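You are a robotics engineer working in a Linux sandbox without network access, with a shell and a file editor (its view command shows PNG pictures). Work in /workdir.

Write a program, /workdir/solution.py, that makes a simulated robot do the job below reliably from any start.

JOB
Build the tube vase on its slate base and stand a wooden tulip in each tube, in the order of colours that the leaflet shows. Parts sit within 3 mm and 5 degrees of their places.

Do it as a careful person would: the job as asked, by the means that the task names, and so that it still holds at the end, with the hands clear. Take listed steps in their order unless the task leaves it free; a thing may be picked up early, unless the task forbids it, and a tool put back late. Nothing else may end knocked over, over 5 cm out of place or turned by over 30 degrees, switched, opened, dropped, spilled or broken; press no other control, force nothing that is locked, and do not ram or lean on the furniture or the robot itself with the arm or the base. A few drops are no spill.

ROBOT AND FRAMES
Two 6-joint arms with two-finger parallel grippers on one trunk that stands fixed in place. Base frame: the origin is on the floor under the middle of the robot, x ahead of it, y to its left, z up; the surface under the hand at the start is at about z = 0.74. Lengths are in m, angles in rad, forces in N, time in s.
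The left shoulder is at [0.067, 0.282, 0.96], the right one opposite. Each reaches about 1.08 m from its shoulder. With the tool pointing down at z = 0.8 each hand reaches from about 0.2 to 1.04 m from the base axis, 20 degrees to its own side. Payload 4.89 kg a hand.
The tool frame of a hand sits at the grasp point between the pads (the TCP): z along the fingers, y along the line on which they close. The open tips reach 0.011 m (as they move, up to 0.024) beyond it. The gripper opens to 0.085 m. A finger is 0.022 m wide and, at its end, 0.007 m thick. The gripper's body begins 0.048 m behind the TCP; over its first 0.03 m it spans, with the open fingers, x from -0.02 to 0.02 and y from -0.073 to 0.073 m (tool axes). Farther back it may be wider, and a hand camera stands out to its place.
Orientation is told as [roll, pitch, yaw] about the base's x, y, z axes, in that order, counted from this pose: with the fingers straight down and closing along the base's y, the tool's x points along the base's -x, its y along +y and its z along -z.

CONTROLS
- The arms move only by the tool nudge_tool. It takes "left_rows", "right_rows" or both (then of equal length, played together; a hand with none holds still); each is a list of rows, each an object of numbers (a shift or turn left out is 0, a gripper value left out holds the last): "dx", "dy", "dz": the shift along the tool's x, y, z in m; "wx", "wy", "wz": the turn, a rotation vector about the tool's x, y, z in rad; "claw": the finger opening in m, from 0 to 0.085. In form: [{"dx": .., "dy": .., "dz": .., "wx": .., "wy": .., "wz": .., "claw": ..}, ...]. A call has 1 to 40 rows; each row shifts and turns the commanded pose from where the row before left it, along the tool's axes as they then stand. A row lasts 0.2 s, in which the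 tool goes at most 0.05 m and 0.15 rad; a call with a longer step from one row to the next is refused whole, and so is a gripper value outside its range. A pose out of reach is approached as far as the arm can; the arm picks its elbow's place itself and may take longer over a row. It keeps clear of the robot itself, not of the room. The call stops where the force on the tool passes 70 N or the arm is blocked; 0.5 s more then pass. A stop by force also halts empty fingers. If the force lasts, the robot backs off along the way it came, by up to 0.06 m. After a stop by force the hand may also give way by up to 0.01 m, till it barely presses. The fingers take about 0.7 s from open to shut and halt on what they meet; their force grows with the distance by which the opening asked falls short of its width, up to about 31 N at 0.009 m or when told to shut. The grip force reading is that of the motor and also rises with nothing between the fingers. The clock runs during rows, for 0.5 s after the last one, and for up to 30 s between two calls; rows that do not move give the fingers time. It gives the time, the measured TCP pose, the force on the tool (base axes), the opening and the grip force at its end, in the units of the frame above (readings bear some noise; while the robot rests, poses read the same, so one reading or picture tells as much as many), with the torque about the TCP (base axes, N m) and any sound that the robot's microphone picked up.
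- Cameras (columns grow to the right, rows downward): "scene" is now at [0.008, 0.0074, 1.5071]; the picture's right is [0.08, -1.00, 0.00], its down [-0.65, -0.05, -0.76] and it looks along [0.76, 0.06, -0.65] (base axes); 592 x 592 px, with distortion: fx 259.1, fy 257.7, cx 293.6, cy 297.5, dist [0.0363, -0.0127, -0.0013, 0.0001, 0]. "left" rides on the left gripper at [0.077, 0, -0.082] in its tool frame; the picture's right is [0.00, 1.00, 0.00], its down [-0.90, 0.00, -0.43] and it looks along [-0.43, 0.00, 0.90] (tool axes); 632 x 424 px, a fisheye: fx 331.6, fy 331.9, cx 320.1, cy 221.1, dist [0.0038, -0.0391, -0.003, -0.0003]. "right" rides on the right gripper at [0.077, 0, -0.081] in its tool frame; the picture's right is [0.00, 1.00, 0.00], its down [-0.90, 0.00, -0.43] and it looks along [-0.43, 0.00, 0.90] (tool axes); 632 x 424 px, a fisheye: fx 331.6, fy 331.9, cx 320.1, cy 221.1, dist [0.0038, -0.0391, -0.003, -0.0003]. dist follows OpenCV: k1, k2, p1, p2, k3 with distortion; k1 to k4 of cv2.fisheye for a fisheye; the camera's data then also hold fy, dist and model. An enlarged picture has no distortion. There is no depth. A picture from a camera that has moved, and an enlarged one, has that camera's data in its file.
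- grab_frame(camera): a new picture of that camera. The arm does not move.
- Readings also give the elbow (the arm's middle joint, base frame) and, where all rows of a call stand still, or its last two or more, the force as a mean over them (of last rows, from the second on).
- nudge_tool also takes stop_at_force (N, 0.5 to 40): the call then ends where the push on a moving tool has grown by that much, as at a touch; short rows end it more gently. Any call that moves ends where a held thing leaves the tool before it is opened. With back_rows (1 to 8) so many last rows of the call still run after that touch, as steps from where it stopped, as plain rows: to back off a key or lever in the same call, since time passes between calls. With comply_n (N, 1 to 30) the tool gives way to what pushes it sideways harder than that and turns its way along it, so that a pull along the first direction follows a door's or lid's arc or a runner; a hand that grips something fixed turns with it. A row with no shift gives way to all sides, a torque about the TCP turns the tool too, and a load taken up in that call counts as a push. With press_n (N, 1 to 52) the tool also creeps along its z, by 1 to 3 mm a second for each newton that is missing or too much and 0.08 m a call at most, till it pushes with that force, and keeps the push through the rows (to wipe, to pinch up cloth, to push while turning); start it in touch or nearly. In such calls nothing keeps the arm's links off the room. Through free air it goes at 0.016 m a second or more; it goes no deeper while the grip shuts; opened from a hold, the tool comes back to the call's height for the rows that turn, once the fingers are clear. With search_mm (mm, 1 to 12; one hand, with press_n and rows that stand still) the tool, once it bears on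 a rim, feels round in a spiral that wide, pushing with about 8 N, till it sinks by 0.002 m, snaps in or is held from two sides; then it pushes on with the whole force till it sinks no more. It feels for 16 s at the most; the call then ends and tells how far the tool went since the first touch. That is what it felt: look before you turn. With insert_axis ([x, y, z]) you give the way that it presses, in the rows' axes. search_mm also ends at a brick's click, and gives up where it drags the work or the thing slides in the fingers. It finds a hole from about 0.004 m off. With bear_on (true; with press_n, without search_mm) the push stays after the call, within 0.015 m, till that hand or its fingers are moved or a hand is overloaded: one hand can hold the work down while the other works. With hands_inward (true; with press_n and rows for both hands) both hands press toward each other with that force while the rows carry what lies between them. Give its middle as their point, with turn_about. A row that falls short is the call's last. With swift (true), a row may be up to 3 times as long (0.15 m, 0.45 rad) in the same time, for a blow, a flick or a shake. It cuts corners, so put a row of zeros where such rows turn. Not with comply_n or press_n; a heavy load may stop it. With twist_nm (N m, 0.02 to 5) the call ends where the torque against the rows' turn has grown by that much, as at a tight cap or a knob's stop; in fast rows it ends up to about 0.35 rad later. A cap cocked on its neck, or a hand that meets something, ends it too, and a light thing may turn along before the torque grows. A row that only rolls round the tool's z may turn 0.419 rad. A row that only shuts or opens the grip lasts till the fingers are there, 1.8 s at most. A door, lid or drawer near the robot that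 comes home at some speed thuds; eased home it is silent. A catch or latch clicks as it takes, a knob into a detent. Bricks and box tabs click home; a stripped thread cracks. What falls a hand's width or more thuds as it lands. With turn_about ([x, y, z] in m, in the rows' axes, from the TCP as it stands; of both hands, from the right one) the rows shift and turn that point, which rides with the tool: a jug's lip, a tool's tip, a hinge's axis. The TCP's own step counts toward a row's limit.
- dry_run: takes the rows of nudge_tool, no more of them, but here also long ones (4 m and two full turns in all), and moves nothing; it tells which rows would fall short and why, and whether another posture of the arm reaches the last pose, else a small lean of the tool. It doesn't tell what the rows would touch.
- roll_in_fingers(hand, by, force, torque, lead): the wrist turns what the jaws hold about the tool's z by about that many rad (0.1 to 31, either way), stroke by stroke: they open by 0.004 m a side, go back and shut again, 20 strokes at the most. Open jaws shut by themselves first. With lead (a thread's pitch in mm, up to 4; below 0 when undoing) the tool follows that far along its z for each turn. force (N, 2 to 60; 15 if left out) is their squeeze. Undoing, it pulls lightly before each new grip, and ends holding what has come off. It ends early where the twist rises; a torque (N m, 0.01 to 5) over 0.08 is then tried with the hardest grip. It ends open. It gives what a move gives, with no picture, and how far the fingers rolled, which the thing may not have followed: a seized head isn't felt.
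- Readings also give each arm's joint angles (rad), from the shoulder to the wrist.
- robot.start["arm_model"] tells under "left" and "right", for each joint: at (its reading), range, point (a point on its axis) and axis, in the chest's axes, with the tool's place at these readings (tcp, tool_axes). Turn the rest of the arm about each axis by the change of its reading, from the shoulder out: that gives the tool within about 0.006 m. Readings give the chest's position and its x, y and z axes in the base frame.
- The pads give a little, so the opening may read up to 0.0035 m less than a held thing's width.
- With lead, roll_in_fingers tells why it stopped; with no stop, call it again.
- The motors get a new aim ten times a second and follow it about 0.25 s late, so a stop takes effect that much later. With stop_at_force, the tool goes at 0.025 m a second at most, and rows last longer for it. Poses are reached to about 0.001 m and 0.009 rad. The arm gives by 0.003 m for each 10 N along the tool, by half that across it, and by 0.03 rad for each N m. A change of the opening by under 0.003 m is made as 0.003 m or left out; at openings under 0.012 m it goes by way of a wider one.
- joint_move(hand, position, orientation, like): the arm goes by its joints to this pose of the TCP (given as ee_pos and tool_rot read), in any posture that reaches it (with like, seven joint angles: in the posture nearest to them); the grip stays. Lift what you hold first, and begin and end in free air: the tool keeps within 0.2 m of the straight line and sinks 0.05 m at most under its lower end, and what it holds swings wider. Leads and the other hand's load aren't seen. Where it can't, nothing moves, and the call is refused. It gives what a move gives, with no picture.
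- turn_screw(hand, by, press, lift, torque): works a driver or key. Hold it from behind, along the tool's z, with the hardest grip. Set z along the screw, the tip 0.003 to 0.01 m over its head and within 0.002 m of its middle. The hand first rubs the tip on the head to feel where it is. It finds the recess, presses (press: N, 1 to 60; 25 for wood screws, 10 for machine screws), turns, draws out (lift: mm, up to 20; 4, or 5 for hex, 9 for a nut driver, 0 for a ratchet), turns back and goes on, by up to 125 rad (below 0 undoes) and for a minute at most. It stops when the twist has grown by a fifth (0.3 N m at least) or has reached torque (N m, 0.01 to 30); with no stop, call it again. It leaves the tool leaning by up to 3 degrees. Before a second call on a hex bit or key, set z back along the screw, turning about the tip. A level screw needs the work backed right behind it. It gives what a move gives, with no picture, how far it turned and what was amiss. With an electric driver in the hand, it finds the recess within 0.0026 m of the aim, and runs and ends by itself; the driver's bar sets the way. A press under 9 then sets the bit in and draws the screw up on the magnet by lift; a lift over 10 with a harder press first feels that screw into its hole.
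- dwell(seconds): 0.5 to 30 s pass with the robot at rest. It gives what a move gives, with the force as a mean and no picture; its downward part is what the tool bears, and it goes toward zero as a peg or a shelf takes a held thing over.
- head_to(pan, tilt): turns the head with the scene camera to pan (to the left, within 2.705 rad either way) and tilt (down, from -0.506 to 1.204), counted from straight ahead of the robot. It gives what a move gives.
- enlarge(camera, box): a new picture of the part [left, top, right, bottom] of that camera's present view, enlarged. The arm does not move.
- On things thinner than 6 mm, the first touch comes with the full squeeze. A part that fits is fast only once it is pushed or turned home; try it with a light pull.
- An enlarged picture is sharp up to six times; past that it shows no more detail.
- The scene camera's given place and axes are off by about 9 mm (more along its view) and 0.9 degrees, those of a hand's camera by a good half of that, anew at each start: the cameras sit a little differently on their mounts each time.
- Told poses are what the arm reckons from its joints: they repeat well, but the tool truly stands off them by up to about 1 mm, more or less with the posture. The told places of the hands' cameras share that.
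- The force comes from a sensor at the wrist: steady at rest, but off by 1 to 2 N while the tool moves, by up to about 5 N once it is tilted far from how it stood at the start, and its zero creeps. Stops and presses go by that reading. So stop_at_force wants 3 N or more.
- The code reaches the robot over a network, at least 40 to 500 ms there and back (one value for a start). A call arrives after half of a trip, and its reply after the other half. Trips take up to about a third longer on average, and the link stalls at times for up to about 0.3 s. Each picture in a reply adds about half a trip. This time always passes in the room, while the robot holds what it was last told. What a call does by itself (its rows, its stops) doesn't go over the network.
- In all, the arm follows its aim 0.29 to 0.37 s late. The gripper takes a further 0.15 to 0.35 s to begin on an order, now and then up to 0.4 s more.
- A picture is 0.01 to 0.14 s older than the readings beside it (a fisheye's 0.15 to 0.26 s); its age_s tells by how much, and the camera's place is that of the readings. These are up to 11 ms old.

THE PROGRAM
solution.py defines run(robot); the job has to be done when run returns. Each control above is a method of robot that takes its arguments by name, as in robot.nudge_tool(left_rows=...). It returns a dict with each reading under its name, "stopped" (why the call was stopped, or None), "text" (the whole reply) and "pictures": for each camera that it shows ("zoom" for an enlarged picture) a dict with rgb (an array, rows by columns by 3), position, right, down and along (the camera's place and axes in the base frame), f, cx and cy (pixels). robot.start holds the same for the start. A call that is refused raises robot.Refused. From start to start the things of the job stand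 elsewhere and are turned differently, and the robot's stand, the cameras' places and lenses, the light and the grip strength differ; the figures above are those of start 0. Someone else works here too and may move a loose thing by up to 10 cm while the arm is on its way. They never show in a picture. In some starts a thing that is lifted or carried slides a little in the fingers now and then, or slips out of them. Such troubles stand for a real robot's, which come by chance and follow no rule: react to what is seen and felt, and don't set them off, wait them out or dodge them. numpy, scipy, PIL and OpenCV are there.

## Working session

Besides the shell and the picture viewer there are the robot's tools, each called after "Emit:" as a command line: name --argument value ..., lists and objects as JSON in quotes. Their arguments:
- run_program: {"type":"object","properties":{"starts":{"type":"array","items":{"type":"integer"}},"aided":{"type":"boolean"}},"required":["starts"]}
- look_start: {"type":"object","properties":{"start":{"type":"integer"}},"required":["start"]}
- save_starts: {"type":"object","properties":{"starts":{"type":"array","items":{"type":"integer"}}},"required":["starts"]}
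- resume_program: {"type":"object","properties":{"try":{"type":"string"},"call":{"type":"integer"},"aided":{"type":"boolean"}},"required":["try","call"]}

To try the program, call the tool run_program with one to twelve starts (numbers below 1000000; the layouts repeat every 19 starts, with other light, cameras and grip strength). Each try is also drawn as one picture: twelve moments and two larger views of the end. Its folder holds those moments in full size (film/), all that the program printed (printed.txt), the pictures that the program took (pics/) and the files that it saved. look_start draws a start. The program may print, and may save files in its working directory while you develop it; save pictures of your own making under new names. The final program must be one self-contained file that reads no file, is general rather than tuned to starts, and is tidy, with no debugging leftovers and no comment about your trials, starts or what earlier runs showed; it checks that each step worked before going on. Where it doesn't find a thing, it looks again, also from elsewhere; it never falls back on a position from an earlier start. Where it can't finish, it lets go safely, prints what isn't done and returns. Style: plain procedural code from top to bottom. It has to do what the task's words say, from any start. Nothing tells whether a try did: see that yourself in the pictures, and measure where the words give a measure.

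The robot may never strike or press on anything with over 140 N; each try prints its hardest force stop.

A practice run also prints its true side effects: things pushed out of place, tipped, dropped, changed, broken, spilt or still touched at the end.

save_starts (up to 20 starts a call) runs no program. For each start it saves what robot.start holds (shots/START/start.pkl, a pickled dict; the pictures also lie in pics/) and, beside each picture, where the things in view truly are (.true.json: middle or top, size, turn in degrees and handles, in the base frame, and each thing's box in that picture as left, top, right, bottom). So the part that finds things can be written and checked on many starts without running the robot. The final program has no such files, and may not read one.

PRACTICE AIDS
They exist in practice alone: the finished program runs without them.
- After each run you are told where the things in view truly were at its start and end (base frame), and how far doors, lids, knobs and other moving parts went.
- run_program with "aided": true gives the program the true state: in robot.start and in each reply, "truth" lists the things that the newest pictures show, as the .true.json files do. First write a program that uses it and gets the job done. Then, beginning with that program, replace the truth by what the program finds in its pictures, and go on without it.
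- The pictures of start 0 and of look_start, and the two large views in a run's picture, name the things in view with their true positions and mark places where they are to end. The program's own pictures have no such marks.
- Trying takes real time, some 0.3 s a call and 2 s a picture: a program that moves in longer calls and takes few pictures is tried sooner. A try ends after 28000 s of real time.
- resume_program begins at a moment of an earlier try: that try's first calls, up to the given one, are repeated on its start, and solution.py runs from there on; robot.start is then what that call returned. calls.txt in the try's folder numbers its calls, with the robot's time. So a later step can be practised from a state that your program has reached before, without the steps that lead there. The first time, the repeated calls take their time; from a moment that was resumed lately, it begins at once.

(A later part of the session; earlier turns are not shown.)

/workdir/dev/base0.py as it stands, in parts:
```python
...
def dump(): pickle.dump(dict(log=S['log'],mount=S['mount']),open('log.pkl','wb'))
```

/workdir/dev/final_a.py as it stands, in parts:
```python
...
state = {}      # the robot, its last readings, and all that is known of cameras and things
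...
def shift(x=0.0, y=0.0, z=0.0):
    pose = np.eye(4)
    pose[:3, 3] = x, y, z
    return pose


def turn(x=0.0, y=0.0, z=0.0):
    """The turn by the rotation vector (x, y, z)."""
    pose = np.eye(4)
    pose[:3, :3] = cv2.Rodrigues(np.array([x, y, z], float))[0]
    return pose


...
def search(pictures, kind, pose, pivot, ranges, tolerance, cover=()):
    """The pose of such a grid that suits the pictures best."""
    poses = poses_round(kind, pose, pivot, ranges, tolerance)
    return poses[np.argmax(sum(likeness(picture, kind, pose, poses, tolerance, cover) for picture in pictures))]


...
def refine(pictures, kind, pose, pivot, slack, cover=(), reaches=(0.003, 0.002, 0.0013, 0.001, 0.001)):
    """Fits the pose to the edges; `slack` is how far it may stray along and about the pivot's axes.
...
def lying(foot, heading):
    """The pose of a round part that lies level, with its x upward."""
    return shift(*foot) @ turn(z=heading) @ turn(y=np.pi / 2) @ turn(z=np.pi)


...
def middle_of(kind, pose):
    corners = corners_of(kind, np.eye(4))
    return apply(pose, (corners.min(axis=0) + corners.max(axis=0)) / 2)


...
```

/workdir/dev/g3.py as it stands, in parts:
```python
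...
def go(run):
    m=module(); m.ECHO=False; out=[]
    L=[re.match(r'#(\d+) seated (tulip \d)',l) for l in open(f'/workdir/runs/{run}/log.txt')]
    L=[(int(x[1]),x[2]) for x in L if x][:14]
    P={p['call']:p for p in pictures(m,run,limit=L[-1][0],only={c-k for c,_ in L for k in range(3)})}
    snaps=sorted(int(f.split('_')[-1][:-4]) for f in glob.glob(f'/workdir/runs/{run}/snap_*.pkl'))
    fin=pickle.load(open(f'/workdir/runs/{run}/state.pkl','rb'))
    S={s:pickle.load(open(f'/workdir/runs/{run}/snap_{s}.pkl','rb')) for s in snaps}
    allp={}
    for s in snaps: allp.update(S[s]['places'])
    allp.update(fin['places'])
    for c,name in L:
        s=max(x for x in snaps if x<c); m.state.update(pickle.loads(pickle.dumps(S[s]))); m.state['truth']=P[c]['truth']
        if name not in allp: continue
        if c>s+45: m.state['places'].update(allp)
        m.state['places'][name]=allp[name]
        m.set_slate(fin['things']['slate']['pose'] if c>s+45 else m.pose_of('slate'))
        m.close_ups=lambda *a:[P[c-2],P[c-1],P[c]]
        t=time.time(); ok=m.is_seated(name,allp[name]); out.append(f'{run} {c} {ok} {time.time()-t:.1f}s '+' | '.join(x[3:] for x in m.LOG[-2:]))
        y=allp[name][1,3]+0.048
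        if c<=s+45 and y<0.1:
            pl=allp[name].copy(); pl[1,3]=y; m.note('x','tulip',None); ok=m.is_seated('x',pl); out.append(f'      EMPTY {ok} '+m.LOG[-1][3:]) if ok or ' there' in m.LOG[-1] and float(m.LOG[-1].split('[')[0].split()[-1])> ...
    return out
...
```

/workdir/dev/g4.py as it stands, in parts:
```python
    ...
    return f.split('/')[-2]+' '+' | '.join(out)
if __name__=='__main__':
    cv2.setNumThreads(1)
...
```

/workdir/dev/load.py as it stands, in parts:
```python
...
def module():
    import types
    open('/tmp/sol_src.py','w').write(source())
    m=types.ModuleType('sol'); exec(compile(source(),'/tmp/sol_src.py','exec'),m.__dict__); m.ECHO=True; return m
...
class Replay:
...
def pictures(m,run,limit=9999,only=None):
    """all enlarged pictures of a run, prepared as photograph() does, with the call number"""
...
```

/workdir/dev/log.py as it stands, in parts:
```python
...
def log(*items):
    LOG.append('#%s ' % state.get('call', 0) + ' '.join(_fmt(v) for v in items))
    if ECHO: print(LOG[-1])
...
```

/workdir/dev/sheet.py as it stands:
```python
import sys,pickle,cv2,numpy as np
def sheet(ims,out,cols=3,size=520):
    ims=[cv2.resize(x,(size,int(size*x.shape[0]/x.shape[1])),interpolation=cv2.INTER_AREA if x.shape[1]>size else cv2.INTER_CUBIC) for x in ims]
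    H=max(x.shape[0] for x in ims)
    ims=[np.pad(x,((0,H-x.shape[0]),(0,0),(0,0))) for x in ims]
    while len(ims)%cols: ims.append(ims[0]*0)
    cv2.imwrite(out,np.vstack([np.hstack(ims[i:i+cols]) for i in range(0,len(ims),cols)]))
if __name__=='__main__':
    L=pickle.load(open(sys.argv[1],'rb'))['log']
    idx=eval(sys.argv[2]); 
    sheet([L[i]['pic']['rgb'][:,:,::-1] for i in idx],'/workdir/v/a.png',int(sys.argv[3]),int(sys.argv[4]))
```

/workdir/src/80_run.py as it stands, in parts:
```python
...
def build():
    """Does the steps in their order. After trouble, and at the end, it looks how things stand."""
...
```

View /workdir/v/a.png

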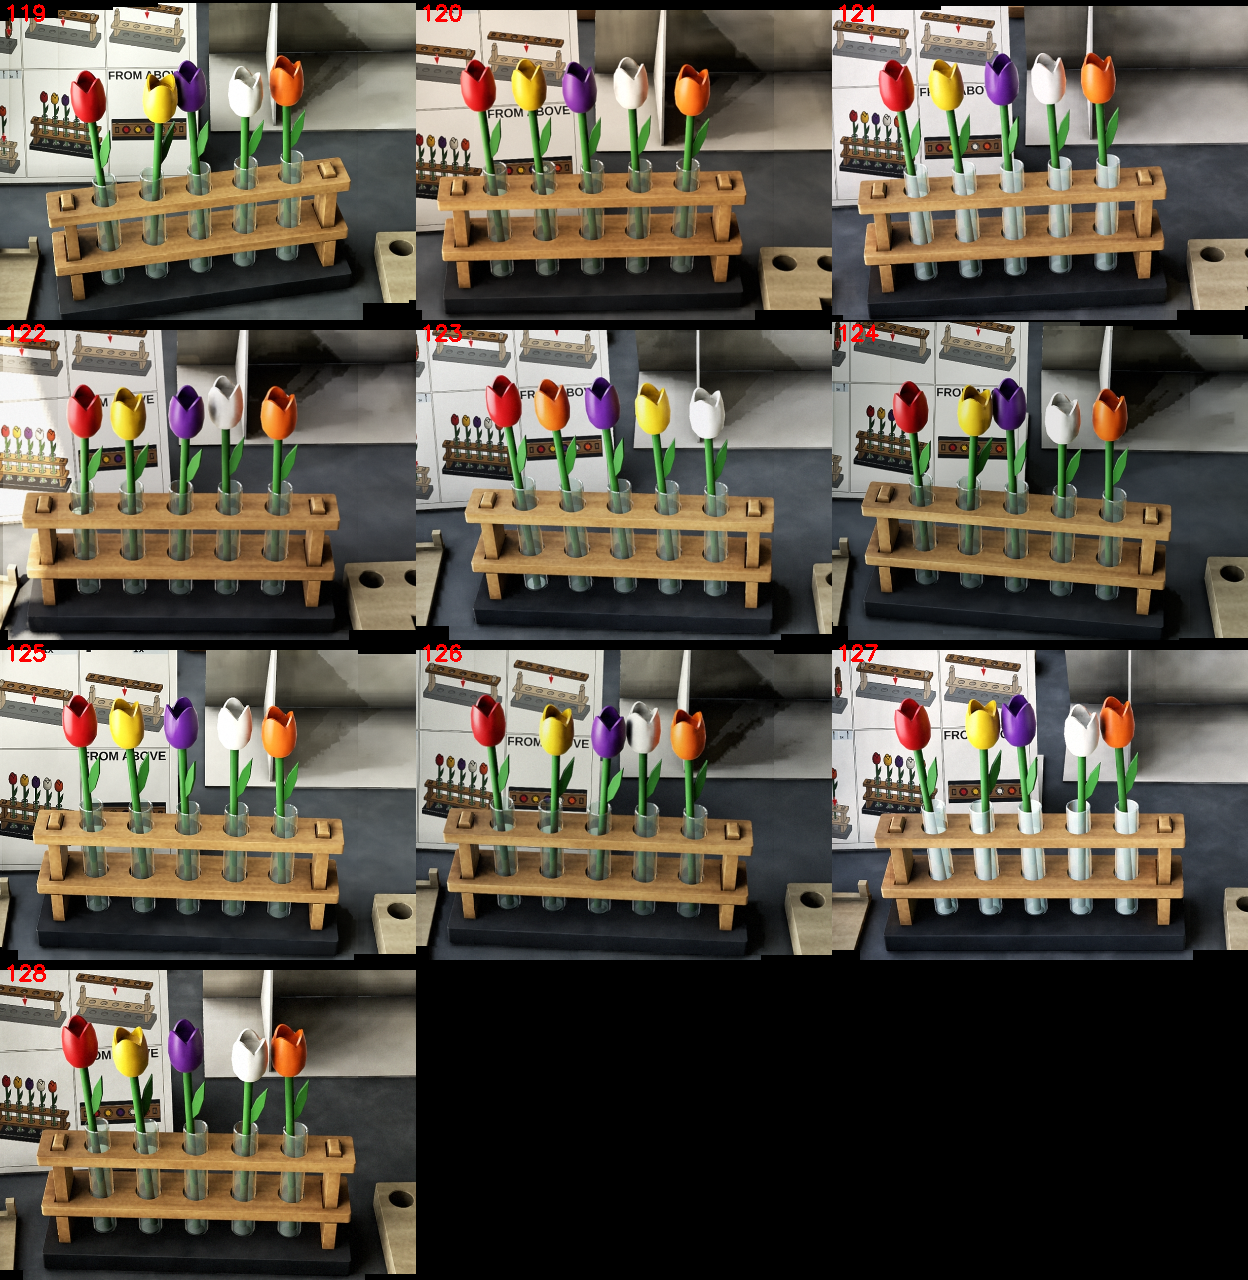

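```bash
cd /workdir && python - <<'EOF'
calls=[l.split() for l in open('runs/024_start123/calls.txt') if l.strip()[:1].isdigit()]
import glob
zs=sorted(glob.glob('runs/024_start123/pics/*_zoom.png'));k=0
out=[]
for c in calls:
    if c[-1]=='enlarge': out.append(f"{c[0]}:z{zs[k].split('/')[-1][:3]}");k+=1
    else: out.append(f"{c[0]}:{c[-1][:5]}@{c[1]}")
i=[j for j,c in enumerate(calls) if c[-1]=='dwell']
print(i)
print(' '.join(out[i[0]-14:i[0]+62]))
EOF
cat dev/show3.py; ls shots | head -30; python -c "
import json,glob
f=sorted(glob.glob('/workdir/shots/0/pics/*scene*.true.json'))[0];d=json.load(open(f));print(str(d)[:1800])"
```

```text
[460, 659]
447:nudge@760.0 448:nudge@761.2 449:nudge@762.4 450:nudge@770.5 451:z495 452:z496 453:nudge@774.4 454:nudge@776.8 455:z500 456:z501 457:z502 458:nudge@785.2 459:nudge@789.6 460:z505 461:dwell@792.3 462:nudge@794.1 463:nudge@798.6 464:z509 465:z510 466:z511 467:z512 468:z513 469:z514 470:z515 471:z516 472:z517 473:z518 474:z519 475:z520 476:z521 477:z522 478:z523 479:z524 480:z525 481:z526 482:z527 483:z528 484:nudge@812.7 485:z530 486:nudge@816.7 487:z533 488:z534 489:nudge@851.7 490:z536 491:z537 492:nudge@856.8 493:z539 494:z540 495:nudge@863.5 496:z543 497:nudge@866.0 498:nudge@867.3 499:nudge@868.5 500:nudge@869.7 501:z548 502:nudge@871.4 503:nudge@872.6 504:nudge@873.9 505:nudge@875.1 506:nudge@877.8 507:nudge@879.6 508:nudge@881.4 509:z556 510:z557 511:z558 512:nudge@890.2 513:z560 514:z561 515:z562 516:nudge@896.1 517:nudge@900.9 518:z565 519:z566 520:nudge@904.3 521:z568 522:z569
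# show3.py RUN "[calls]" cols size : pictures straight from the recording (works for resumed runs too)
from load import *
from sheet import sheet
log=pickle.load(open(f'/workdir/runs/{sys.argv[1]}/rec.pkl','rb')); ims=[]
for c in eval(sys.argv[2]):
    r=fat(log[c][2])['pictures']
    if 'zoom' not in r: continue
    im=r['zoom']['rgb'][:,:,::-1].copy(); cv2.putText(im,'%d %s'%(c,log[c][1]['camera'][0]),(5,25),0,0.8,(0,255,255),2); ims.append(im)
sheet(ims,'../v/a.png',int(sys.argv[3]),int(sys.argv[4]))
0
1
10
11
12
13
14
15
16
17
18
2
3
4
5
6
7
8
9
{'time_s': 0.0, 'things': [{'name': 'slate base', 'centre': [0.812, -0.001, 0.752], 'size': [0.312, 0.09, 0.024], 'yaw': -85.0, 'tilt': 0, 'foot_top_z': [0.74, 0.764], 'box': [277, 299, 354, 319]}, {'name': 'oak upright', 'centre': [0.733, -0.255, 0.822], 'size': [0.012, 0.058, 0.127], 'yaw': -90.0, 'tilt': 0, 'foot_top_z': [0.759, 0.886], 'box': [378, 298, 389, 328]}, {'name': 'oak upright', 'centre': [0.733, -0.335, 0.822], 'size': [0.012, 0.058, 0.127], 'yaw': -90.0, 'tilt': 0, 'foot_top_z': [0.759, 0.886], 'box': [399, 299, 412, 329]}, {'name': 'wide rail', 'centre': [0.582, -0.011, 0.746], 'size': [0.308, 0.056, 0.012], 'yaw': -79.0, 'tilt': 0, 'foot_top_z': [0.74, 0.752], 'box': [272, 344, 361, 367]}, {'name': 'narrow rail', 'centre': [0.69, -0.01, 0.746], 'size': [0.308, 0.042, 0.012], 'yaw': -91.0, 'tilt': 0, 'foot_top_z': [0.74, 0.752], 'box': [277, 325, 357, 340]}, {'name': 'glass tube', 'centre': [0.928, -0.416, 0.809], 'size': [0.024, 0.024, 0.138], 'yaw': 147.0, 'tilt': 0, 'foot_top_z': [0.74, 0.878], 'box': [407, 270, 417, 298]}, {'name': 'wooden tulip', 'centre': [0.706, 0.317, 0.77], 'size': [0.034, 0.033, 0.249], 'yaw': -89.0, 'tilt': 90, 'foot_top_z': [0.75, 0.789], 'box': [224, 298, 243, 346]}, {'name': 'glass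 tube', 'centre': [0.567, -0.292, 0.809], 'size': [0.024, 0.024, 0.138], 'yaw': -15.0, 'tilt': 0, 'foot_top_z': [0.74, 0.878], 'box': [395, 335, 413, 367]}, {'name': 'wooden tulip', 'centre': [0.708, 0.217, 0.77], 'size': [0.034, 0.033, 0.249], 'yaw': -89.0, 'tilt': 90, 'foot_top_z': [0.75, 0.789], 'box': [252, 299, 266, 347]}, {'name': 'glass tube', 'centre': [0.964, -0.171, 0.809], 'size': [0.024, 0.024, 0.138], 'yaw': 4.0, 'tilt': 0, 'foot_top_z': [0.74, 0.878], 'box': [349, 264, 359, 290]}, {'name': 'wooden tulip', 'centre': [0.704, 0.417, 0.
```

```bash
cd /workdir/dev && python - <<'EOF'
import cv2,glob
from sheet import sheet
d='/workdir/runs/024_start123/pics/'
ims=[]
for n in (505,515,516,517,518,519,520,521,522,523,524,525,526,527,528,530,533,534,536,537,539,540,543,548):
    im=cv2.imread(d+'%03d_zoom.png'%n); cv2.putText(im,str(n),(5,35),0,1.2,(0,255,255),3); ims.append(im)
sheet(ims,'../v/a.png',6,215)
EOF
```

```text
(no output)
```

View /workdir/v/a.png

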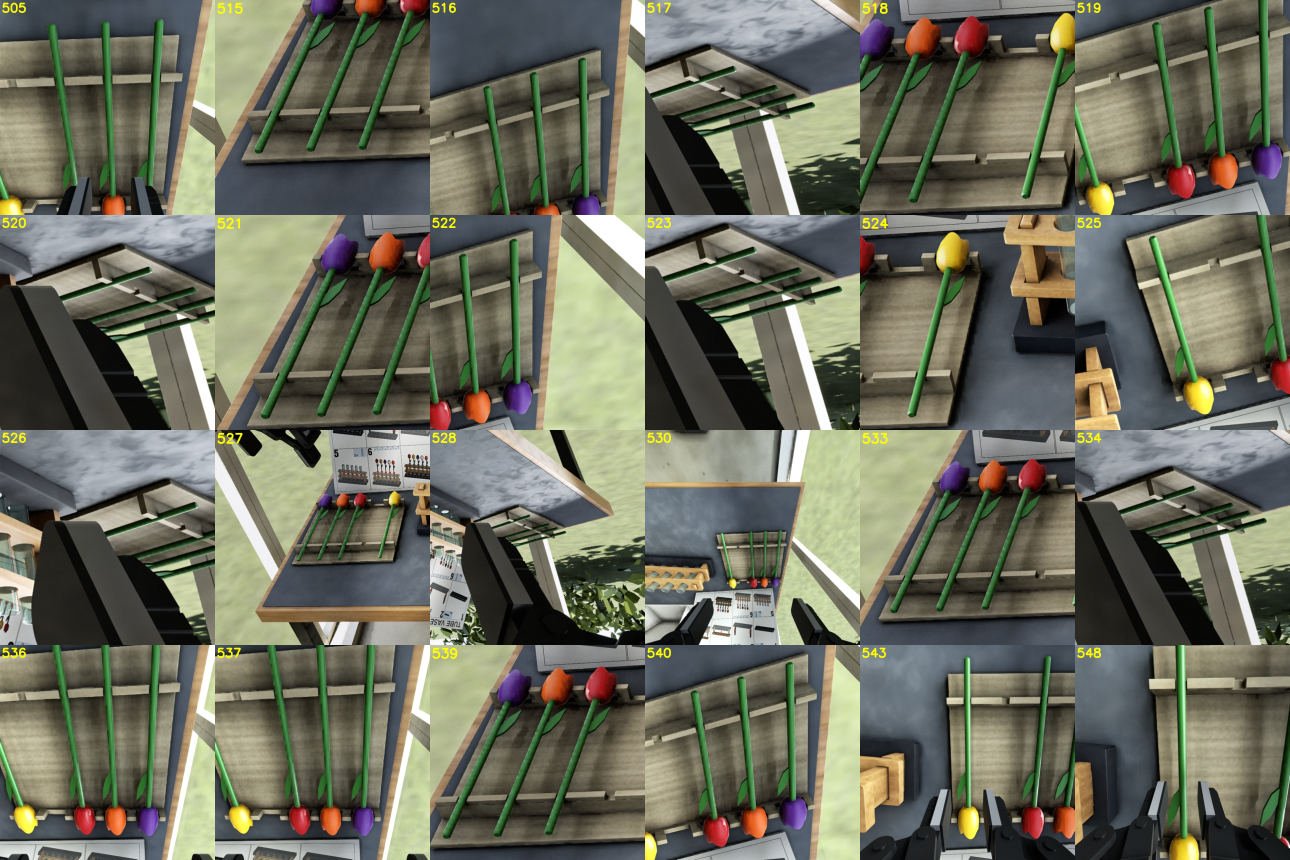

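```bash
cd /workdir && cat dev/log.py dev/rec.py dev/load.py dev/build.sh; grep -n "def survey_tulips" -A32 src/58_stock.py; ls runs | tr '\n' ' '; du -sh runs; df -h . | tail -1
```

```text
def _fmt(v):
    if isinstance(v, str): return v
    if isinstance(v, (bool, np.bool_)) or v is None: return str(v)
    try:
        a = np.asarray(v, float)
    except Exception:
        return '(' + ' '.join(_fmt(x) for x in v) + ')' if isinstance(v, (tuple, list)) else str(v)
    if a.ndim == 0: return '%.4g' % a
    return '[' + ' '.join(_fmt(x) for x in np.round(a, 4)) + ']'
def log(*items):
    LOG.append('#%s ' % state.get('call', 0) + ' '.join(_fmt(v) for v in items))
    if ECHO: print(LOG[-1])
LOG = []; ECHO = False

_TN = {'slate': ('slate base', 0.012), 'upright': ('oak upright', 0.0505), 'wide rail': ('wide rail', 0.006), 'narrow rail': ('narrow rail', 0.006), 'tube': ('glass tube', 0.069), 'tulip': ('wooden tulip', 0.1245), 'vase': ('slate base', 0.012), 'block': ('none', 0)}
def truth_error(kind, pose):
    n, h = _TN[kind]; c = apply(pose, (0, 0, h))
    ts = [t for t in state.get('truth') or [] if t['name'] == n]
    if not ts: return 'T?'
    t = min(ts, key=lambda t: np.linalg.norm(c - t['centre']))
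    e = (c - t['centre']) * 1000
    return 'E(%.1f %.1f %.1f tilt %s)' % (*e, t['tilt'])

SNAP = None
def snapshot():
    import pickle
    keep = {k: v for k, v in state.items() if k not in ('robot', 'truth', 'readings')}
    keep['lens'] = {c: {**p, 'rgb': p['rgb'].shape} for c, p in state['lens'].items()}
    if not ECHO: pickle.dump(keep, open('snap_%d.pkl' % state.get('call', 0), 'wb'))
    log('snapshot')
def resumed(robot):
    if SNAP is None: return False
    import pickle, base64
    state.clear(); state.update(pickle.loads(base64.b64decode(SNAP)))
    state['lens'] = {c: {**p, 'rgb': np.zeros(p['rgb'], np.uint8)} for c, p in state['lens'].items()}
    state.setdefault('tried', []); state.setdefault('near bound', 0.55)
    state['robot'] = robot; state['readings'] = robot.dwell(seconds=0.5)
    return True


# ---- development recorder ----
import pickle, time, traceback
_inner_run = run
class _Recorder:
    def __init__(self, robot):
        self._r = robot; self.start = robot.start; self.Refused = robot.Refused
        self.log = [('start', None, self._slim(robot.start))]
    def _slim(self, r):
        r = dict(r)
        r['pictures'] = {k: {a: (cv2.imencode('.png', b, [16, 1])[1] if a == 'rgb' else b) for a, b in v.items()} for k, v in r.get('pictures', {}).items()}
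        return r
    def __getattr__(self, name):
        def call(**kw):
            r = getattr(self._r, name)(**kw)
            self.log.append((name, kw, self._slim(r)))
            n = len(self.log) - 1
            if n > 1500: raise RuntimeError('too many calls')
            if r.get('truth'): state['truth'] = r['truth']
            extra = [l for l in r['text'].split('\n') if name in ('nudge_tool', 'dwell') and not l.startswith(('time_s', 'left_', 'right_', 'chest', 'head pan', 'stops so', 'left joints', 'right joints'))]
            extra = [l.replace('the force on the tool changed by as much as was asked; the commanded pose now lies on the row\'s line, as far along as the tool got', 'force') for l in extra]
            if extra: LOG.append('   #%d t=%.0f ' % (n, r.get('time_s', 0)) + ' | '.join(extra)[:400])
            state['call'] = n
            return r
        return call
def run(robot):
    rec = _Recorder(robot)
    try:
        _inner_run(rec)
    except Exception:
        LOG.append(traceback.format_exc()); print('CRASH', traceback.format_exc().strip().split('\n')[-1])
    open('log.txt', 'w').write('\n'.join(LOG) + '\n')
    pickle.dump({k: state.get(k) for k in ('correction', 'things', 'table', 'mount', 'places', 'held', 'backdrop', 'left bound', 'keep over', 'colours', 'wanted')}, open('state.pkl', 'wb'))
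    pickle.dump(rec.log, open('rec.pkl', 'wb'))
import glob,os,sys,pickle,json,cv2,numpy as np
def source(): return ''.join(open(f).read() for f in sorted(glob.glob('/workdir/src/*.py'))+['/workdir/dev/log.py'])
def module():
    import types
    open('/tmp/sol_src.py','w').write(source())
    m=types.ModuleType('sol'); exec(compile(source(),'/tmp/sol_src.py','exec'),m.__dict__); m.ECHO=True; return m
def prep(m,pic,cam,cover=None):
    pic.update(camera=cam,told=m.told_pose(pic),cover=cover or [])
    pic['image']=cv2.GaussianBlur(pic['rgb'].astype(np.float32),(0,0),0.7); return pic
def draw(m,pic,items,scale=1,cover=()):
    im=cv2.resize(pic['rgb'][:,:,::-1].copy(),None,fx=scale,fy=scale,interpolation=cv2.INTER_CUBIC)
    for kind,pose in items:
        P,_=m.visible_edges(pic,kind,pose,cover)
        for u,v in (m.to_pixels(pic,P)+0.5)*scale-0.5: cv2.circle(im,(int(u*16),int(v*16)),10,(255,0,255),-1,cv2.LINE_AA,4)
    return im
def fat(r):
    r=dict(r); r['pictures']={k:{a:(cv2.imdecode(b,1) if a=='rgb' else b) for a,b in v.items()} for k,v in r.get('pictures',{}).items()}; return r
class End(BaseException): pass
class Replay:
    class Refused(Exception): pass
    def __init__(s,run,stop=None):
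        s.log=pickle.load(open(f'/workdir/runs/{run}/rec.pkl','rb')); s.start=fat(s.log[0][2]); s.i=0; s.stop=stop
    def __getattr__(s,name):
        def call(**kw):
            s.i+=1
            if s.i>=len(s.log) or s.log[s.i][0]!=name or (s.stop and s.i>=s.stop): raise End(f'call {s.i}: {name}')
            return fat(s.log[s.i][2])
        return call
def pictures(m,run,limit=9999,only=None):
    """all enlarged pictures of a run, prepared as photograph() does, with the call number"""
    rp=Replay(run); m.begin(rp); out=[]
    for i,(name,kw,r) in enumerate(rp.log):
        if 'left_ee_pos' in r: m.state['readings']=r
        if i>limit: break
        if name=="enlarge" and (only is None or i in only):
            p=prep(m,fat(r)['pictures']['zoom'],kw['camera'],m.covering_boxes(kw['camera'])); p['call']=i; p['truth']=r.get('truth')
            if kw['camera']!='scene': p['tool']=p['told']@m.inverse(m.state['mount'][kw['camera']]); p['gap']=m.finger_gap(kw['camera'])
            out.append(p)
    return out
cd /workdir; cat src/*.py dev/log.py dev/rec.py > solution.py; python -c "import ast;ast.parse(open('/workdir/solution.py').read())"
137:def survey_tulips():
138-    """Finds the tulips and the rest on which they lie, if need be with the left hand right over them."""
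139-    middle = pose_of("slate")[:3, 3] + (-0.08, 0.32, 0.029)
140-    for distance in (None, 0.4):
141-        if distance is not None:
142-            view("left", middle, distance)
143-        pictures = [photograph(camera, patch(middle, 0.21, 0.21, 0.02)) for camera in ("scene", "left")]
144-        poses = find_tulips(pictures, middle, 0.27, middle[2])[:5]
145-        if len(poses) == 5:
146-            break
147-    park("left")
148-    if len(poses) < 3:
149-        raise Impasse("the tulips cannot be found")
150-    middle = np.mean([middle_of("tulip", pose) for pose in poses], axis=0)
151-    heading = np.median([np.arctan2(pose[1, 2], pose[0, 2]) for pose in poses])
152-    note("rest", "rest", shift(*middle[:2], state["table"]) @ turn(z=heading))
153-    state["left bound"] = max(state["left bound"], middle[1] + 0.26)
154-    for name, pose in itertools.zip_longest(TULIPS, poses):
155-        lose(name, "tulip", poses[0])
156-        if pose is not None:
157-            note(name, "tulip", pose)
158-            state["colours"][name] = flower_colour(pictures, pose)
159-
160-
161-def read_leaflet():
162-    """Finds the leaflet and reads the order of the colours, by the scene camera and else by a hand's."""
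163-    foot = pose_of("slate")[:3, 3] + (0.13, 0.2, 0)
164-    for camera in CAMERAS:
165-        if camera != "scene":
166-            view(camera, foot + (0.06, 0, 0.12), 0.5, lean=0.9)
167-        leaflet = find_leaflet(photograph(camera, patch(foot + (0.06, 0, 0), 0.1, 0.3, 0.28)), foot)
168-        state["wanted"] = None if leaflet is None else read_strip(camera, leaflet)
169-        if camera != "scene":
002_start0 003_start0 004_start0 004_start7 005_start0 006_start21 006_start24 006_start28 006_start30 006_start32 006_start36 007_start21 007_start30 007_start32 008_start0 008_start21 009_start0 009_start21 010_start0 010_start21 011_start38 011_start39 011_start41 011_start44 012_start0 012_start39 012_start40 012_start41 012_start47 012_start53 013_start40 014_start40 015_start40 016_start40 017_start61 017_start62 017_start64 017_start65 017_start67 017_start68 017_start69 017_start70 017_start71 017_start73 017_start74 017_start75 018_start0 018_start39 018_start44 018_start80 019_start0 019_start39 019_start44 019_start83 020_start0 021_start0 022_start101 022_start102 022_start103 022_start104 022_start105 022_start106 023_start107 023_start108 023_start109 023_start110 023_start111 023_start112 023_start113 023_start114 023_start115 023_start116 023_start117 023_start118 024_start119 024_start120 024_start121 024_start122 024_start123 024_start124 024_start125 024_start126 024_start127 024_start128 16G	runs
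/dev/vda        252G   18G   64G  22% /
```

```bash
cd /workdir && cat > dev/survey_only.sh <<'EOF'
cd /workdir; (cat src/*.py dev/log.py; echo; echo "def build(): pass"; cat dev/rec.py) > solution.py; python -c "import ast;ast.parse(open('/workdir/solution.py').read())"
EOF
sh dev/survey_only.sh; grep -n "log(" src/55_finders.py src/58_stock.py src/80_run.py | cut -c1-220
```

```text
src/55_finders.py:16:    tint = np.log((picture["image"][..., 1] + 12) / (picture["image"][..., 0] + 12))
src/55_finders.py:48:        log('tube', pose[:2, 3], score, share)
src/55_finders.py:60:    log('upright', pose[:3, 3], twist_of(pose)[3:], share)
src/55_finders.py:105:        log('tulip', apply(pose, (0, 0, 0.1245)), pose[:3, 2], [fit[1] for fit in fits], matches)
src/55_finders.py:116:    log('leaflet', pose[:3, 3], twist_of(pose)[3:], share)
src/55_finders.py:128:    log('strip', share, np.round(colours))
src/58_stock.py:46:    log('spot', name, twist_of(inverse(pivot) @ pose @ inverse(guess) @ pivot) * 1000, truth_error(kind, pose))
src/58_stock.py:109:    log('calibration', len(agreed), agreed.sum(), state["table"], [twist_of(state["correction"][h]) for h in HANDS])
src/80_run.py:46:    log('put down', name, worth, middle_of(kind, rest), rest[:3, 2], lean_and_spin(tool), height)
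src/80_run.py:50:    log('put', (tool_pose(hand) - tool)[:3, 3] * 1000, state["readings"][hand + "_wrist_force"])
src/80_run.py:127:            log('TROUBLE', str(trouble))
```

Emit:
run_program --starts '[123]' --aided true

```text
start 123: the program ran to its end; ended at 110 s after 61 calls; force stops 0; side effects: none; picture: runs/025_start123/film.png
truly, at the start (base frame, m): slate base middle [0.832, 0.08, 0.752], turned -93.0 degrees; oak upright middle [0.756, -0.184, 0.822], turned -89.0 degrees; oak upright middle [0.758, -0.264, 0.822], turned -89.0 degrees; wide rail middle [0.658, 0.061, 0.746], turned -90.0 degrees; narrow rail middle [0.732, 0.091, 0.746], turned -90.0 degrees; glass tube middle [0.587, 0.055, 0.809], turned 139.0 degrees; wooden tulip middle [0.808, 0.413, 0.77], turned -88.0 degrees; glass tube middle [0.921, 0.031, 0.809], turned -6.0 degrees; wooden tulip middle [0.812, 0.314, 0.77], turned -88.0 degrees; glass tube middle [0.632, -0.212, 0.809], turned -112.0 degrees; wooden tulip middle [0.804, 0.513, 0.77], turned -88.0 degrees; glass tube middle [0.952, -0.098, 0.809], turned -120.0 degrees; wooden tulip middle [0.81, 0.364, 0.77], turned -88.0 degrees; glass tube middle [1.012, -0.107, 0.809], turned -52.0 degrees; wooden tulip middle [0.806, 0.463, 0.77], turned -88.0 degrees; tulip rest middle [0.805, 0.414, 0.756], turned -88.0 degrees
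truly, at the end (base frame, m): slate base middle [0.832, 0.08, 0.752], turned -93.0 degrees; oak upright middle [0.756, -0.184, 0.822], turned -89.0 degrees; oak upright middle [0.758, -0.264, 0.822], turned -89.0 degrees; wide rail middle [0.658, 0.061, 0.746], turned -90.0 degrees; narrow rail middle [0.732, 0.091, 0.746], turned -90.0 degrees; glass tube middle [0.587, 0.055, 0.809], turned 139.0 degrees; wooden tulip middle [0.808, 0.413, 0.77], turned -88.0 degrees; glass tube middle [0.921, 0.031, 0.809], turned -6.0 degrees; wooden tulip middle [0.812, 0.314, 0.77], turned -88.0 degrees; glass tube middle [0.632, -0.212, 0.809], turned -112.0 degrees; wooden tulip middle [0.804, 0.513, 0.77], turned -88.0 degrees; glass tube middle [0.952, -0.098, 0.809], turned -120.0 degrees; wooden tulip middle [0.81, 0.364, 0.77], turned -88.0 degrees; glass tube middle [1.012, -0.107, 0.809], turned -52.0 degrees; wooden tulip middle [0.806, 0.463, 0.77], turned -88.0 degrees
Not done: the left upright, the right upright, the wide rail, the narrow rail, the first tube from the left, the second tube from the left, the third tube from the left, the fourth tube from the left, the fifth tube from the left, the first tulip from the right, the second tulip from the right, the third tulip from the right, the fourth tulip from the right, the fifth tulip from the right.
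```

```bash
cd /workdir && cp dev/final_a.py solution.py; grep "tulip\|strip" runs/025_start123/log.txt; python -c "
import pickle;s=pickle.load(open('runs/025_start123/state.pkl','rb'));print(s['colours'])"; cd dev; python show3.py 025_start123 "[58,59,60,61]" 2 640
```

```text
#37 strip 0.981 [[146 30 33] [197 159 45] [61 31 86] [208 206 198] [194 76 39]]
#61 tulip [0.8062 0.4665 0.7681] [0.9994 0.0344 -0.0004] [0.3895 0.3842] [0.646 0.3822]
#61 tulip [0.8083 0.4165 0.768] [0.9994 0.0343 -0.0008] [0.4706 0.3637] [0.6559 0.3905]
#61 tulip [0.8055 0.5158 0.7681] [0.9991 0.0412 0.002] [0.7339 0.4741] [0.6245 0.3731]
#61 tulip [0.8119 0.3655 0.7683] [0.9996 0.0298 -0.0013] [0.43 0.4431] [0.57 0.4767]
#61 tulip [0.8129 0.3153 0.7684] [0.9996 0.0285 0.0001] [0.4425 0.4424] [0.5992 0.4986]
{'tulip 1': array([109.927345,  32.41681 ,   6.011624], dtype=float32), 'tulip 2': array([90.69116 , 12.775225, 11.882956], dtype=float32), 'tulip 3': array([26.403019 ,  7.4303875, 37.7574   ], dtype=float32), 'tulip 4': array([156.12495, 150.7424 , 133.61494], dtype=float32), 'tulip 5': array([162.11557, 127.00696,  18.77055], dtype=float32)}
```

View /workdir/v/a.png

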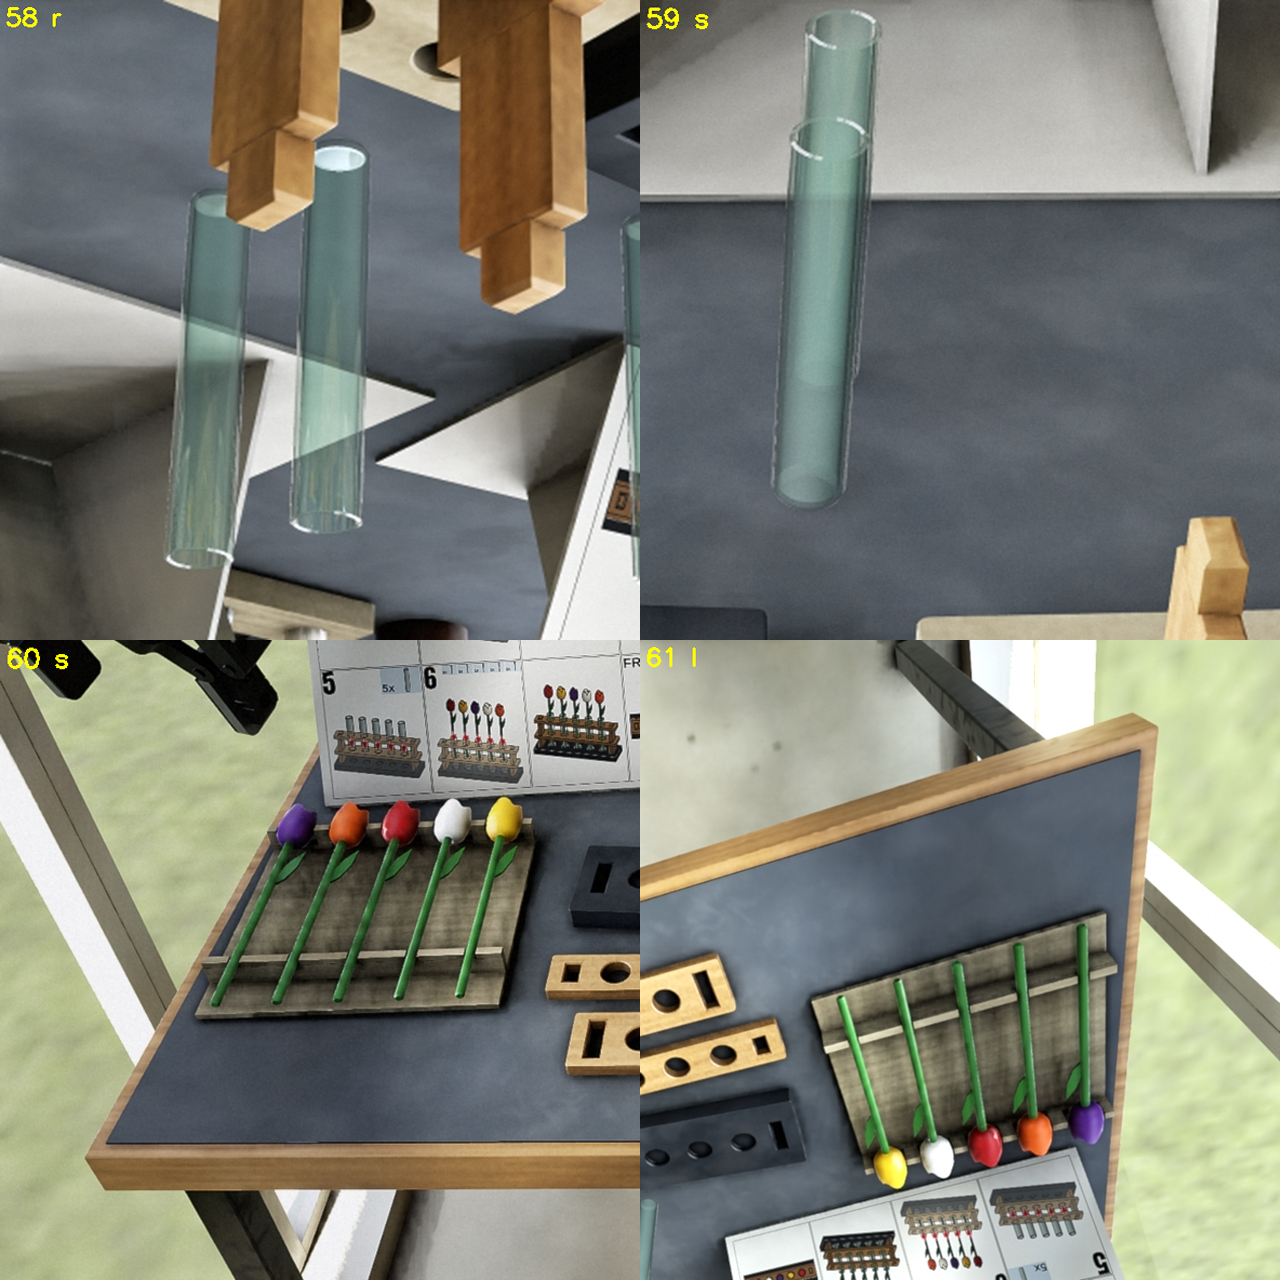

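```bash
cd /workdir && python - <<'EOF'
import glob,re,numpy as np
for f in sorted(glob.glob('runs/0[12]*_start*/log.txt')):
    L=[l for l in open(f) if re.match(r'#\d+ tulip \[',l)]
    if not L: continue
    sh=[];mg=[];dr=[]
    for l in L:
        g=[np.array(x.split(),float) for x in re.findall(r'\[([^\]]*)\]',l)]
        if len(g)<4: continue
        k=g[3].argmax(); sh.append(g[2][k]); mg.append(g[3][0]-g[3][1]); dr.append(g[1][0])
    c=[l for l in open(f) if ' calibration ' in l][-1].split()
    print(f.split('/')[1],len(L),'share',np.round(sh,2),'margin',np.round(mg,2),'FLIP' if min(dr)<0 else '',c[2:4])
EOF
grep "calibration" runs/025_start123/log.txt; sed -n '/^def find_tulips/,/^def find_leaflet/p' src/55_finders.py | tail -16
```

```text
010_start0 5 share [0.77 0.82 0.78 0.76 0.65] margin [0.16 0.11 0.11 0.14 0.15]  ['54', '54']
010_start21 5 share [0.84 0.82 0.77 0.78 0.73] margin [0.19 0.13 0.19 0.19 0.1 ]  ['54', '54']
011_start38 5 share [0.77 0.72 0.62 0.62 0.73] margin [0.21 0.18 0.19 0.21 0.18]  ['52', '52']
011_start39 5 share [0.58 0.68 0.61 0.66 0.7 ] margin [0.2  0.19 0.21 0.15 0.08]  ['51', '51']
011_start41 5 share [0.75 0.72 0.66 0.71 0.78] margin [0.22 0.18 0.16 0.23 0.22]  ['50', '50']
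011_start44 5 share [0.75 0.73 0.72 0.7  0.66] margin [0.19 0.17 0.19 0.18 0.15]  ['52', '52']
012_start0 5 share [0.72 0.72 0.62 0.7  0.6 ] margin [0.18 0.16 0.16 0.18 0.19]  ['54', '54']
012_start39 5 share [0.51 0.66 0.66 0.65 0.63] margin [0.2  0.19 0.17 0.15 0.11]  ['51', '51']
012_start40 5 share [0.72 0.71 0.72 0.67 0.73] margin [0.16 0.21 0.17 0.19 0.2 ]  ['52', '52']
012_start41 5 share [0.71 0.74 0.65 0.69 0.76] margin [0.19 0.24 0.12 0.19 0.21]  ['51', '51']
012_start47 5 share [0.65 0.69 0.54 0.61 0.68] margin [0.2  0.18 0.25 0.25 0.28]  ['45', '45']
017_start61 5 share [0.53 0.44 0.49 0.63 0.46] margin [0.14 0.12 0.18 0.16 0.24]  ['51', '51']
017_start62 5 share [0.57 0.5  0.49 0.6  0.44] margin [0.29 0.24 0.23 0.22 0.24]  ['32', '32']
017_start64 5 share [0.43 0.65 0.55 0.65 0.52] margin [0.24 0.26 0.2  0.22 0.19]  ['48', '48']
017_start65 5 share [0.5  0.66 0.43 0.42 0.51] margin [0.08 0.26 0.13 0.23 0.18]  ['53', '53']
017_start67 5 share [0.48 0.36 0.47 0.76 0.52] margin [ 0.15 -0.06  0.13  0.23  0.15] FLIP ['48', '48']
017_start68 5 share [0.54 0.51 0.48 0.47 0.53] margin [0.27 0.28 0.24 0.25 0.19]  ['50', '50']
017_start69 5 share [0.53 0.53 0.46 0.49 0.55] margin [0.26 0.12 0.25 0.26 0.18]  ['54', '54']
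017_start70 5 share [0.45 0.55 0.45 0.43 0.6 ] margin [0.18 0.13 0.25 0.24 0.21]  ['52', '52']
017_start71 5 share [0.44 0.47 0.44 0.46 0.43] margin [0.25 0.08 0.22 0.25 0.17]  ['47', '47']
017_start73 5 share [0.5  0.52 0.68 0.61 0.51] margin [0.16 0.16 0.23 0.28 0.1 ]  ['50', '50']
017_start74 5 share [0.51 0.51 0.47 0.41 0.62] margin [0.24 0.23 0.28 0.25 0.23]  ['50', '50']
017_start75 5 share [0.46 0.46 0.45 0.46 0.6 ] margin [0.21 0.26 0.27 0.22 0.19]  ['50', '50']
018_start0 5 share [0.46 0.5  0.55 0.47 0.53] margin [0.13 0.09 0.11 0.05 0.1 ]  ['54', '54']
018_start39 5 share [0.49 0.52 0.52 0.47 0.62] margin [0.15 0.25 0.19 0.25 0.16]  ['50', '50']
018_start44 5 share [0.48 0.42 0.4  0.49 0.66] margin [0.21 0.16 0.12 0.13 0.19]  ['51', '51']
018_start80 5 share [0.44 0.52 0.44 0.4  0.58] margin [0.18 0.15 0.12 0.18 0.18]  ['46', '46']
019_start0 5 share [0.44 0.57 0.46 0.56 0.56] margin [0.13 0.12 0.05 0.09 0.14]  ['54', '54']
019_start39 5 share [0.59 0.54 0.43 0.5  0.59] margin [0.14 0.24 0.25 0.23 0.16]  ['50', '50']
019_start44 5 share [0.45 0.41 0.39 0.49 0.55] margin [0.17 0.18 0.1  0.1  0.18]  ['52', '52']
019_start83 5 share [0.52 0.46 0.48 0.51 0.54] margin [0.26 0.16 0.27 0.12 0.11]  ['48', '48']
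022_start101 5 share [0.43 0.47 0.43 0.48 0.75] margin [0.13 0.21 0.17 0.08 0.23]  ['54', '53']
022_start102 5 share [0.55 0.5  0.55 0.46 0.68] margin [0.28 0.18 0.11 0.18 0.24]  ['52', '52']
022_start103 5 share [0.54 0.66 0.48 0.45 0.54] margin [0.08 0.25 0.19 0.16 0.2 ]  ['54', '54']
022_start104 5 share [0.45 0.49 0.46 0.54 0.45] margin [0.11 0.09 0.08 0.25 0.12]  ['45', '45']
022_start105 10 share [0.52 0.42 0.4  0.28 0.45 0.46 0.44 0.56 0.4  0.5 ] margin [ 0.25  0.22  0.11 -0.08  0.18  0.11  0.2   0.23  0.24  0.19] FLIP ['51', '51']
022_start106 5 share [0.44 0.49 0.43 0.39 0.44] margin [0.27 0.28 0.21 0.08 0.18]  ['51', '51']
023_start107 5 share [0.43 0.47 0.5  0.55 0.51] margin [0.28 0.26 0.23 0.15 0.26]  ['49', '48']
023_start108 5 share [0.43 0.47 0.58 0.52 0.6 ] margin [0.33 0.25 0.34 0.31 0.21]  ['51', '51']
023_start109 5 share [0.45 0.49 0.43 0.4  0.45] margin [0.27 0.24 0.08 0.12 0.28]  ['52', '52']
023_start110 5 share [0.4  0.5  0.6  0.51 0.75] margin [0.22 0.22 0.25 0.08 0.28]  ['52', '52']
023_start111 5 share [0.45 0.43 0.57 0.46 0.62] margin [0.14 0.14 0.16 0.18 0.18]  ['50', '50']
023_start112 5 share [0.53 0.57 0.47 0.62 0.39] margin [0.27 0.24 0.26 0.23 0.3 ]  ['54', '54']
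023_start113 5 share [0.46 0.47 0.41 0.67 0.62] margin [0.22 0.24 0.11 0.27 0.27]  ['52', '52']
023_start114 5 share [0.55 0.49 0.51 0.56 0.4 ] margin [0.17 0.11 0.09 0.13 0.12]  ['52', '52']
023_start115 5 share [0.44 0.45 0.47 0.43 0.68] margin [0.27 0.25 0.25 0.24 0.21]  ['51', '51']
023_start116 5 share [0.41 0.67 0.56 0.49 0.45] margin [0.25 0.24 0.23 0.16 0.13]  ['53', '53']
023_start117 5 share [0.64 0.5  0.44 0.42 0.48] margin [0.17 0.23 0.29 0.26 0.3 ]  ['50', '50']
023_start118 5 share [0.5  0.52 0.41 0.59 0.55] margin [0.17 0.24 0.19 0.17 0.12]  ['49', '49']
025_start123 5 share [0.39 0.47 0.73 0.43 0.44] margin [0.26 0.27 0.25 0.09 0.1 ]  ['49', '49']
#35 calibration 49 49 0.7394 [[0.0022 -0.002 0.0087 0.0046 -0.0028 0.0029] [0.0084 -0.0009 -0.0045 -0.0081 -0.0094 0.0013]]
        way = np.array([np.cos(headings[at]), np.sin(headings[at]), 0])
        scores[(np.abs((points - points[at]) @ np.cross((0, 0, 1), way)) < 0.02) & (np.abs((points - points[at]) @ way) < 0.2)] = 0
        track = points[at] + np.arange(-0.2, 0.2, 0.001)[:, None] * way
        profile = sum(greenness(sample(picture["image"], to_pixels(picture, track))) for picture in pictures)
        pivot = shift(*track[np.convolve(profile, np.ones(200), "same").argmax()]) @ turn(z=headings[at])
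        fits = [refine(pictures, "tulip", pivot @ lying((-0.1 * np.cos(flip), 0, 0), flip), pivot, LYING, reaches=(0.002, 0.0013, 0.001))
                for flip in (0, np.pi)]
        matches = [sum(likeness(picture, "tulip", fit[0], fit[0][None], 0.001)[0] for picture in pictures) for fit in fits]
        pose, share, _ = fits[np.argmax(matches)]
        log('tulip', apply(pose, (0, 0, 0.1245)), pose[:3, 2], [fit[1] for fit in fits], matches)
        if share > 0.35:
            found.append(pose)
    return found


def find_leaflet(picture, middle):
```

```bash
cd /workdir/dev && cat > c1.py <<'EOF'
from load import *
import re
def surveys():
    for f in sorted(glob.glob('/workdir/runs/0*_start*/log.txt')):
        run=f.split('/')[-2]
        if int(run[:3])<17 or not os.path.exists(f.replace('log.txt','state.pkl')): continue
        L=[l for l in open(f) if re.match(r'#\d+ tulip \[',l)]
        if L: yield run,int(L[0].split()[0][1:])
def load(m,run,c):
    cache='/tmp/tul_%s.pkl'%run
    if not os.path.exists(cache):
        ps=pictures(m,run,c,[c-1,c]); st=pickle.load(open(f'/workdir/runs/{run}/state.pkl','rb'))
        rp=Replay(run); truth=[t for r in rp.log[:c+1] for t in (r[2].get('truth') or []) if t['name']=='wooden tulip']
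        uniq=[]
        for t in truth:
            if all(np.linalg.norm(np.subtract(t['centre'],u['centre']))>0.01 for u in uniq): uniq.append(t)
        slate=[t for r in rp.log[:c+1] for t in (r[2].get('truth') or []) if t['name']=='slate base'][0]
        for p in ps: p.pop('truth'); p.pop('image')
        pickle.dump((ps,st['correction'],st['table'],st.get('wanted'),uniq,slate),open(cache,'wb'))
    ps,cor,table,wanted,uniq,slate=pickle.load(open(cache,'rb'))
    for p in ps: p['image']=cv2.GaussianBlur(p['rgb'].astype(np.float32),(0,0),0.7)
    m.state.update({'correction':cor,'table':table,'wanted':wanted,'things':{}})
    return ps,uniq,np.array([*slate['centre'][:2],table])+(-0.08,0.32,0.029)
if __name__=='__main__':
  m=module(); m.ECHO=False
  for run,c in surveys():
    ps,truth,middle=load(m,run,c); out=[]
    for p in ps:
        e=[]
        for t in truth:
            h=np.radians(t['yaw']+90); pivot=m.shift(*t['centre'][:2],middle[2])@m.turn(z=h); g=pivot@m.lying((-0.1245,0,0),0)
            q=m.search([p],'tulip',g,pivot,(0.008,0.008,0,0,0,0.02),0.001)
            q,s,_=m.refine([p],'tulip',q,pivot,m.LYING*(1,1,0,1,1,1),reaches=(0.002,0.0013,0.001))
            e.append([*(m.middle_of('tulip',q)-t['centre'])[:2]*1000,s])
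        out.append(np.round(np.median(e,axis=0),2))
    print(run,len(truth),*out,flush=True)
EOF
OMP_NUM_THREADS=1 timeout 570 python c1.py
```

```text
017_start61 5 [1.12 0.35 0.5 ] [-0.44 -0.24  0.52]
017_start62 5 [0.82 2.08 0.52] [-1.07  2.    0.5 ]
017_start64 5 [-0.09  0.76  0.68] [0.07 0.27 0.52]
017_start65 5 [0.38 3.06 0.54] [-0.9   2.5   0.52]
017_start67 5 [1.09 0.54 0.66] [-0.84  0.42  0.46]
017_start68 5 [0.33 1.02 0.54] [-1.73  0.92  0.52]
017_start69 5 [1.49 2.08 0.52] [1.21 2.31 0.54]
017_start70 5 [1.19 1.58 0.5 ] [1.57 1.97 0.49]
017_start71 5 [0.07 1.78 0.5 ] [-1.41  1.96  0.44]
017_start73 5 [2.09 1.38 0.7 ] [1.98 1.86 0.49]
017_start74 5 [1.09 2.8  0.47] [-0.35  2.38  0.55]
017_start75 5 [1.28 1.38 0.47] [-0.62  1.57  0.48]
018_start0 5 [0.45 2.83 0.57] [-1.65  3.15  0.5 ]
018_start39 5 [0.94 1.43 0.43] [1.28 0.77 0.58]
018_start44 5 [1.22 0.26 0.5 ] [-1.94  0.64  0.5 ]
018_start80 5 [-0.59  1.02  0.51] [-2.35  0.47  0.47]
019_start0 5 [0.45 3.02 0.51] [-1.54  3.32  0.5 ]
019_start39 5 [0.6  1.48 0.42] [-0.11  0.11  0.57]
019_start44 5 [1.22 0.29 0.53] [0.71 0.72 0.51]
019_start83 5 [2.38 1.5  0.53] [1.2  1.48 0.51]
022_start101 5 [1.17 0.14 0.54] [0.56 0.56 0.5 ]
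022_start102 5 [2.15 1.61 0.53] [1.79 1.59 0.55]
022_start103 5 [0.48 1.63 0.53] [0.05 1.65 0.48]
022_start104 5 [1.31 1.78 0.69] [0.48 0.68 0.49]
022_start105 5 [1.86 2.01 0.54] [3.82 2.74 0.49]
022_start106 5 [0.78 1.03 0.54] [-3.21  1.41  0.48]
023_start107 5 [0.76 1.1  0.52] [-0.77  1.65  0.47]
023_start108 5 [0.49 2.64 0.49] [-0.09  2.52  0.56]
023_start109 5 [-0.65  2.1   0.55] [-1.14  3.7   0.45]
023_start110 5 [2.03 1.47 0.52] [0.05 0.9  0.47]
023_start111 5 [2.87 1.69 0.5 ] [1.88 2.13 0.53]
023_start112 5 [-0.56  1.07  0.51] [-1.96  0.32  0.46]
023_start113 5 [2.17 1.03 0.74] [1.32 2.   0.49]
023_start114 5 [1.97 2.1  0.68] [2.47 3.01 0.53]
023_start115 5 [1.77 2.17 0.51] [0.55 1.98 0.52]
023_start116 5 [0.24 1.55 0.63] [0.84 2.04 0.5 ]
023_start117 5 [1.08 0.99 0.51] [-1.51  0.95  0.51]
023_start118 5 [0.63 2.64 0.45] [-1.65  2.02  0.53]
025_start123 5 [0.58 2.93 0.53] [0.57 2.89 0.49]
```

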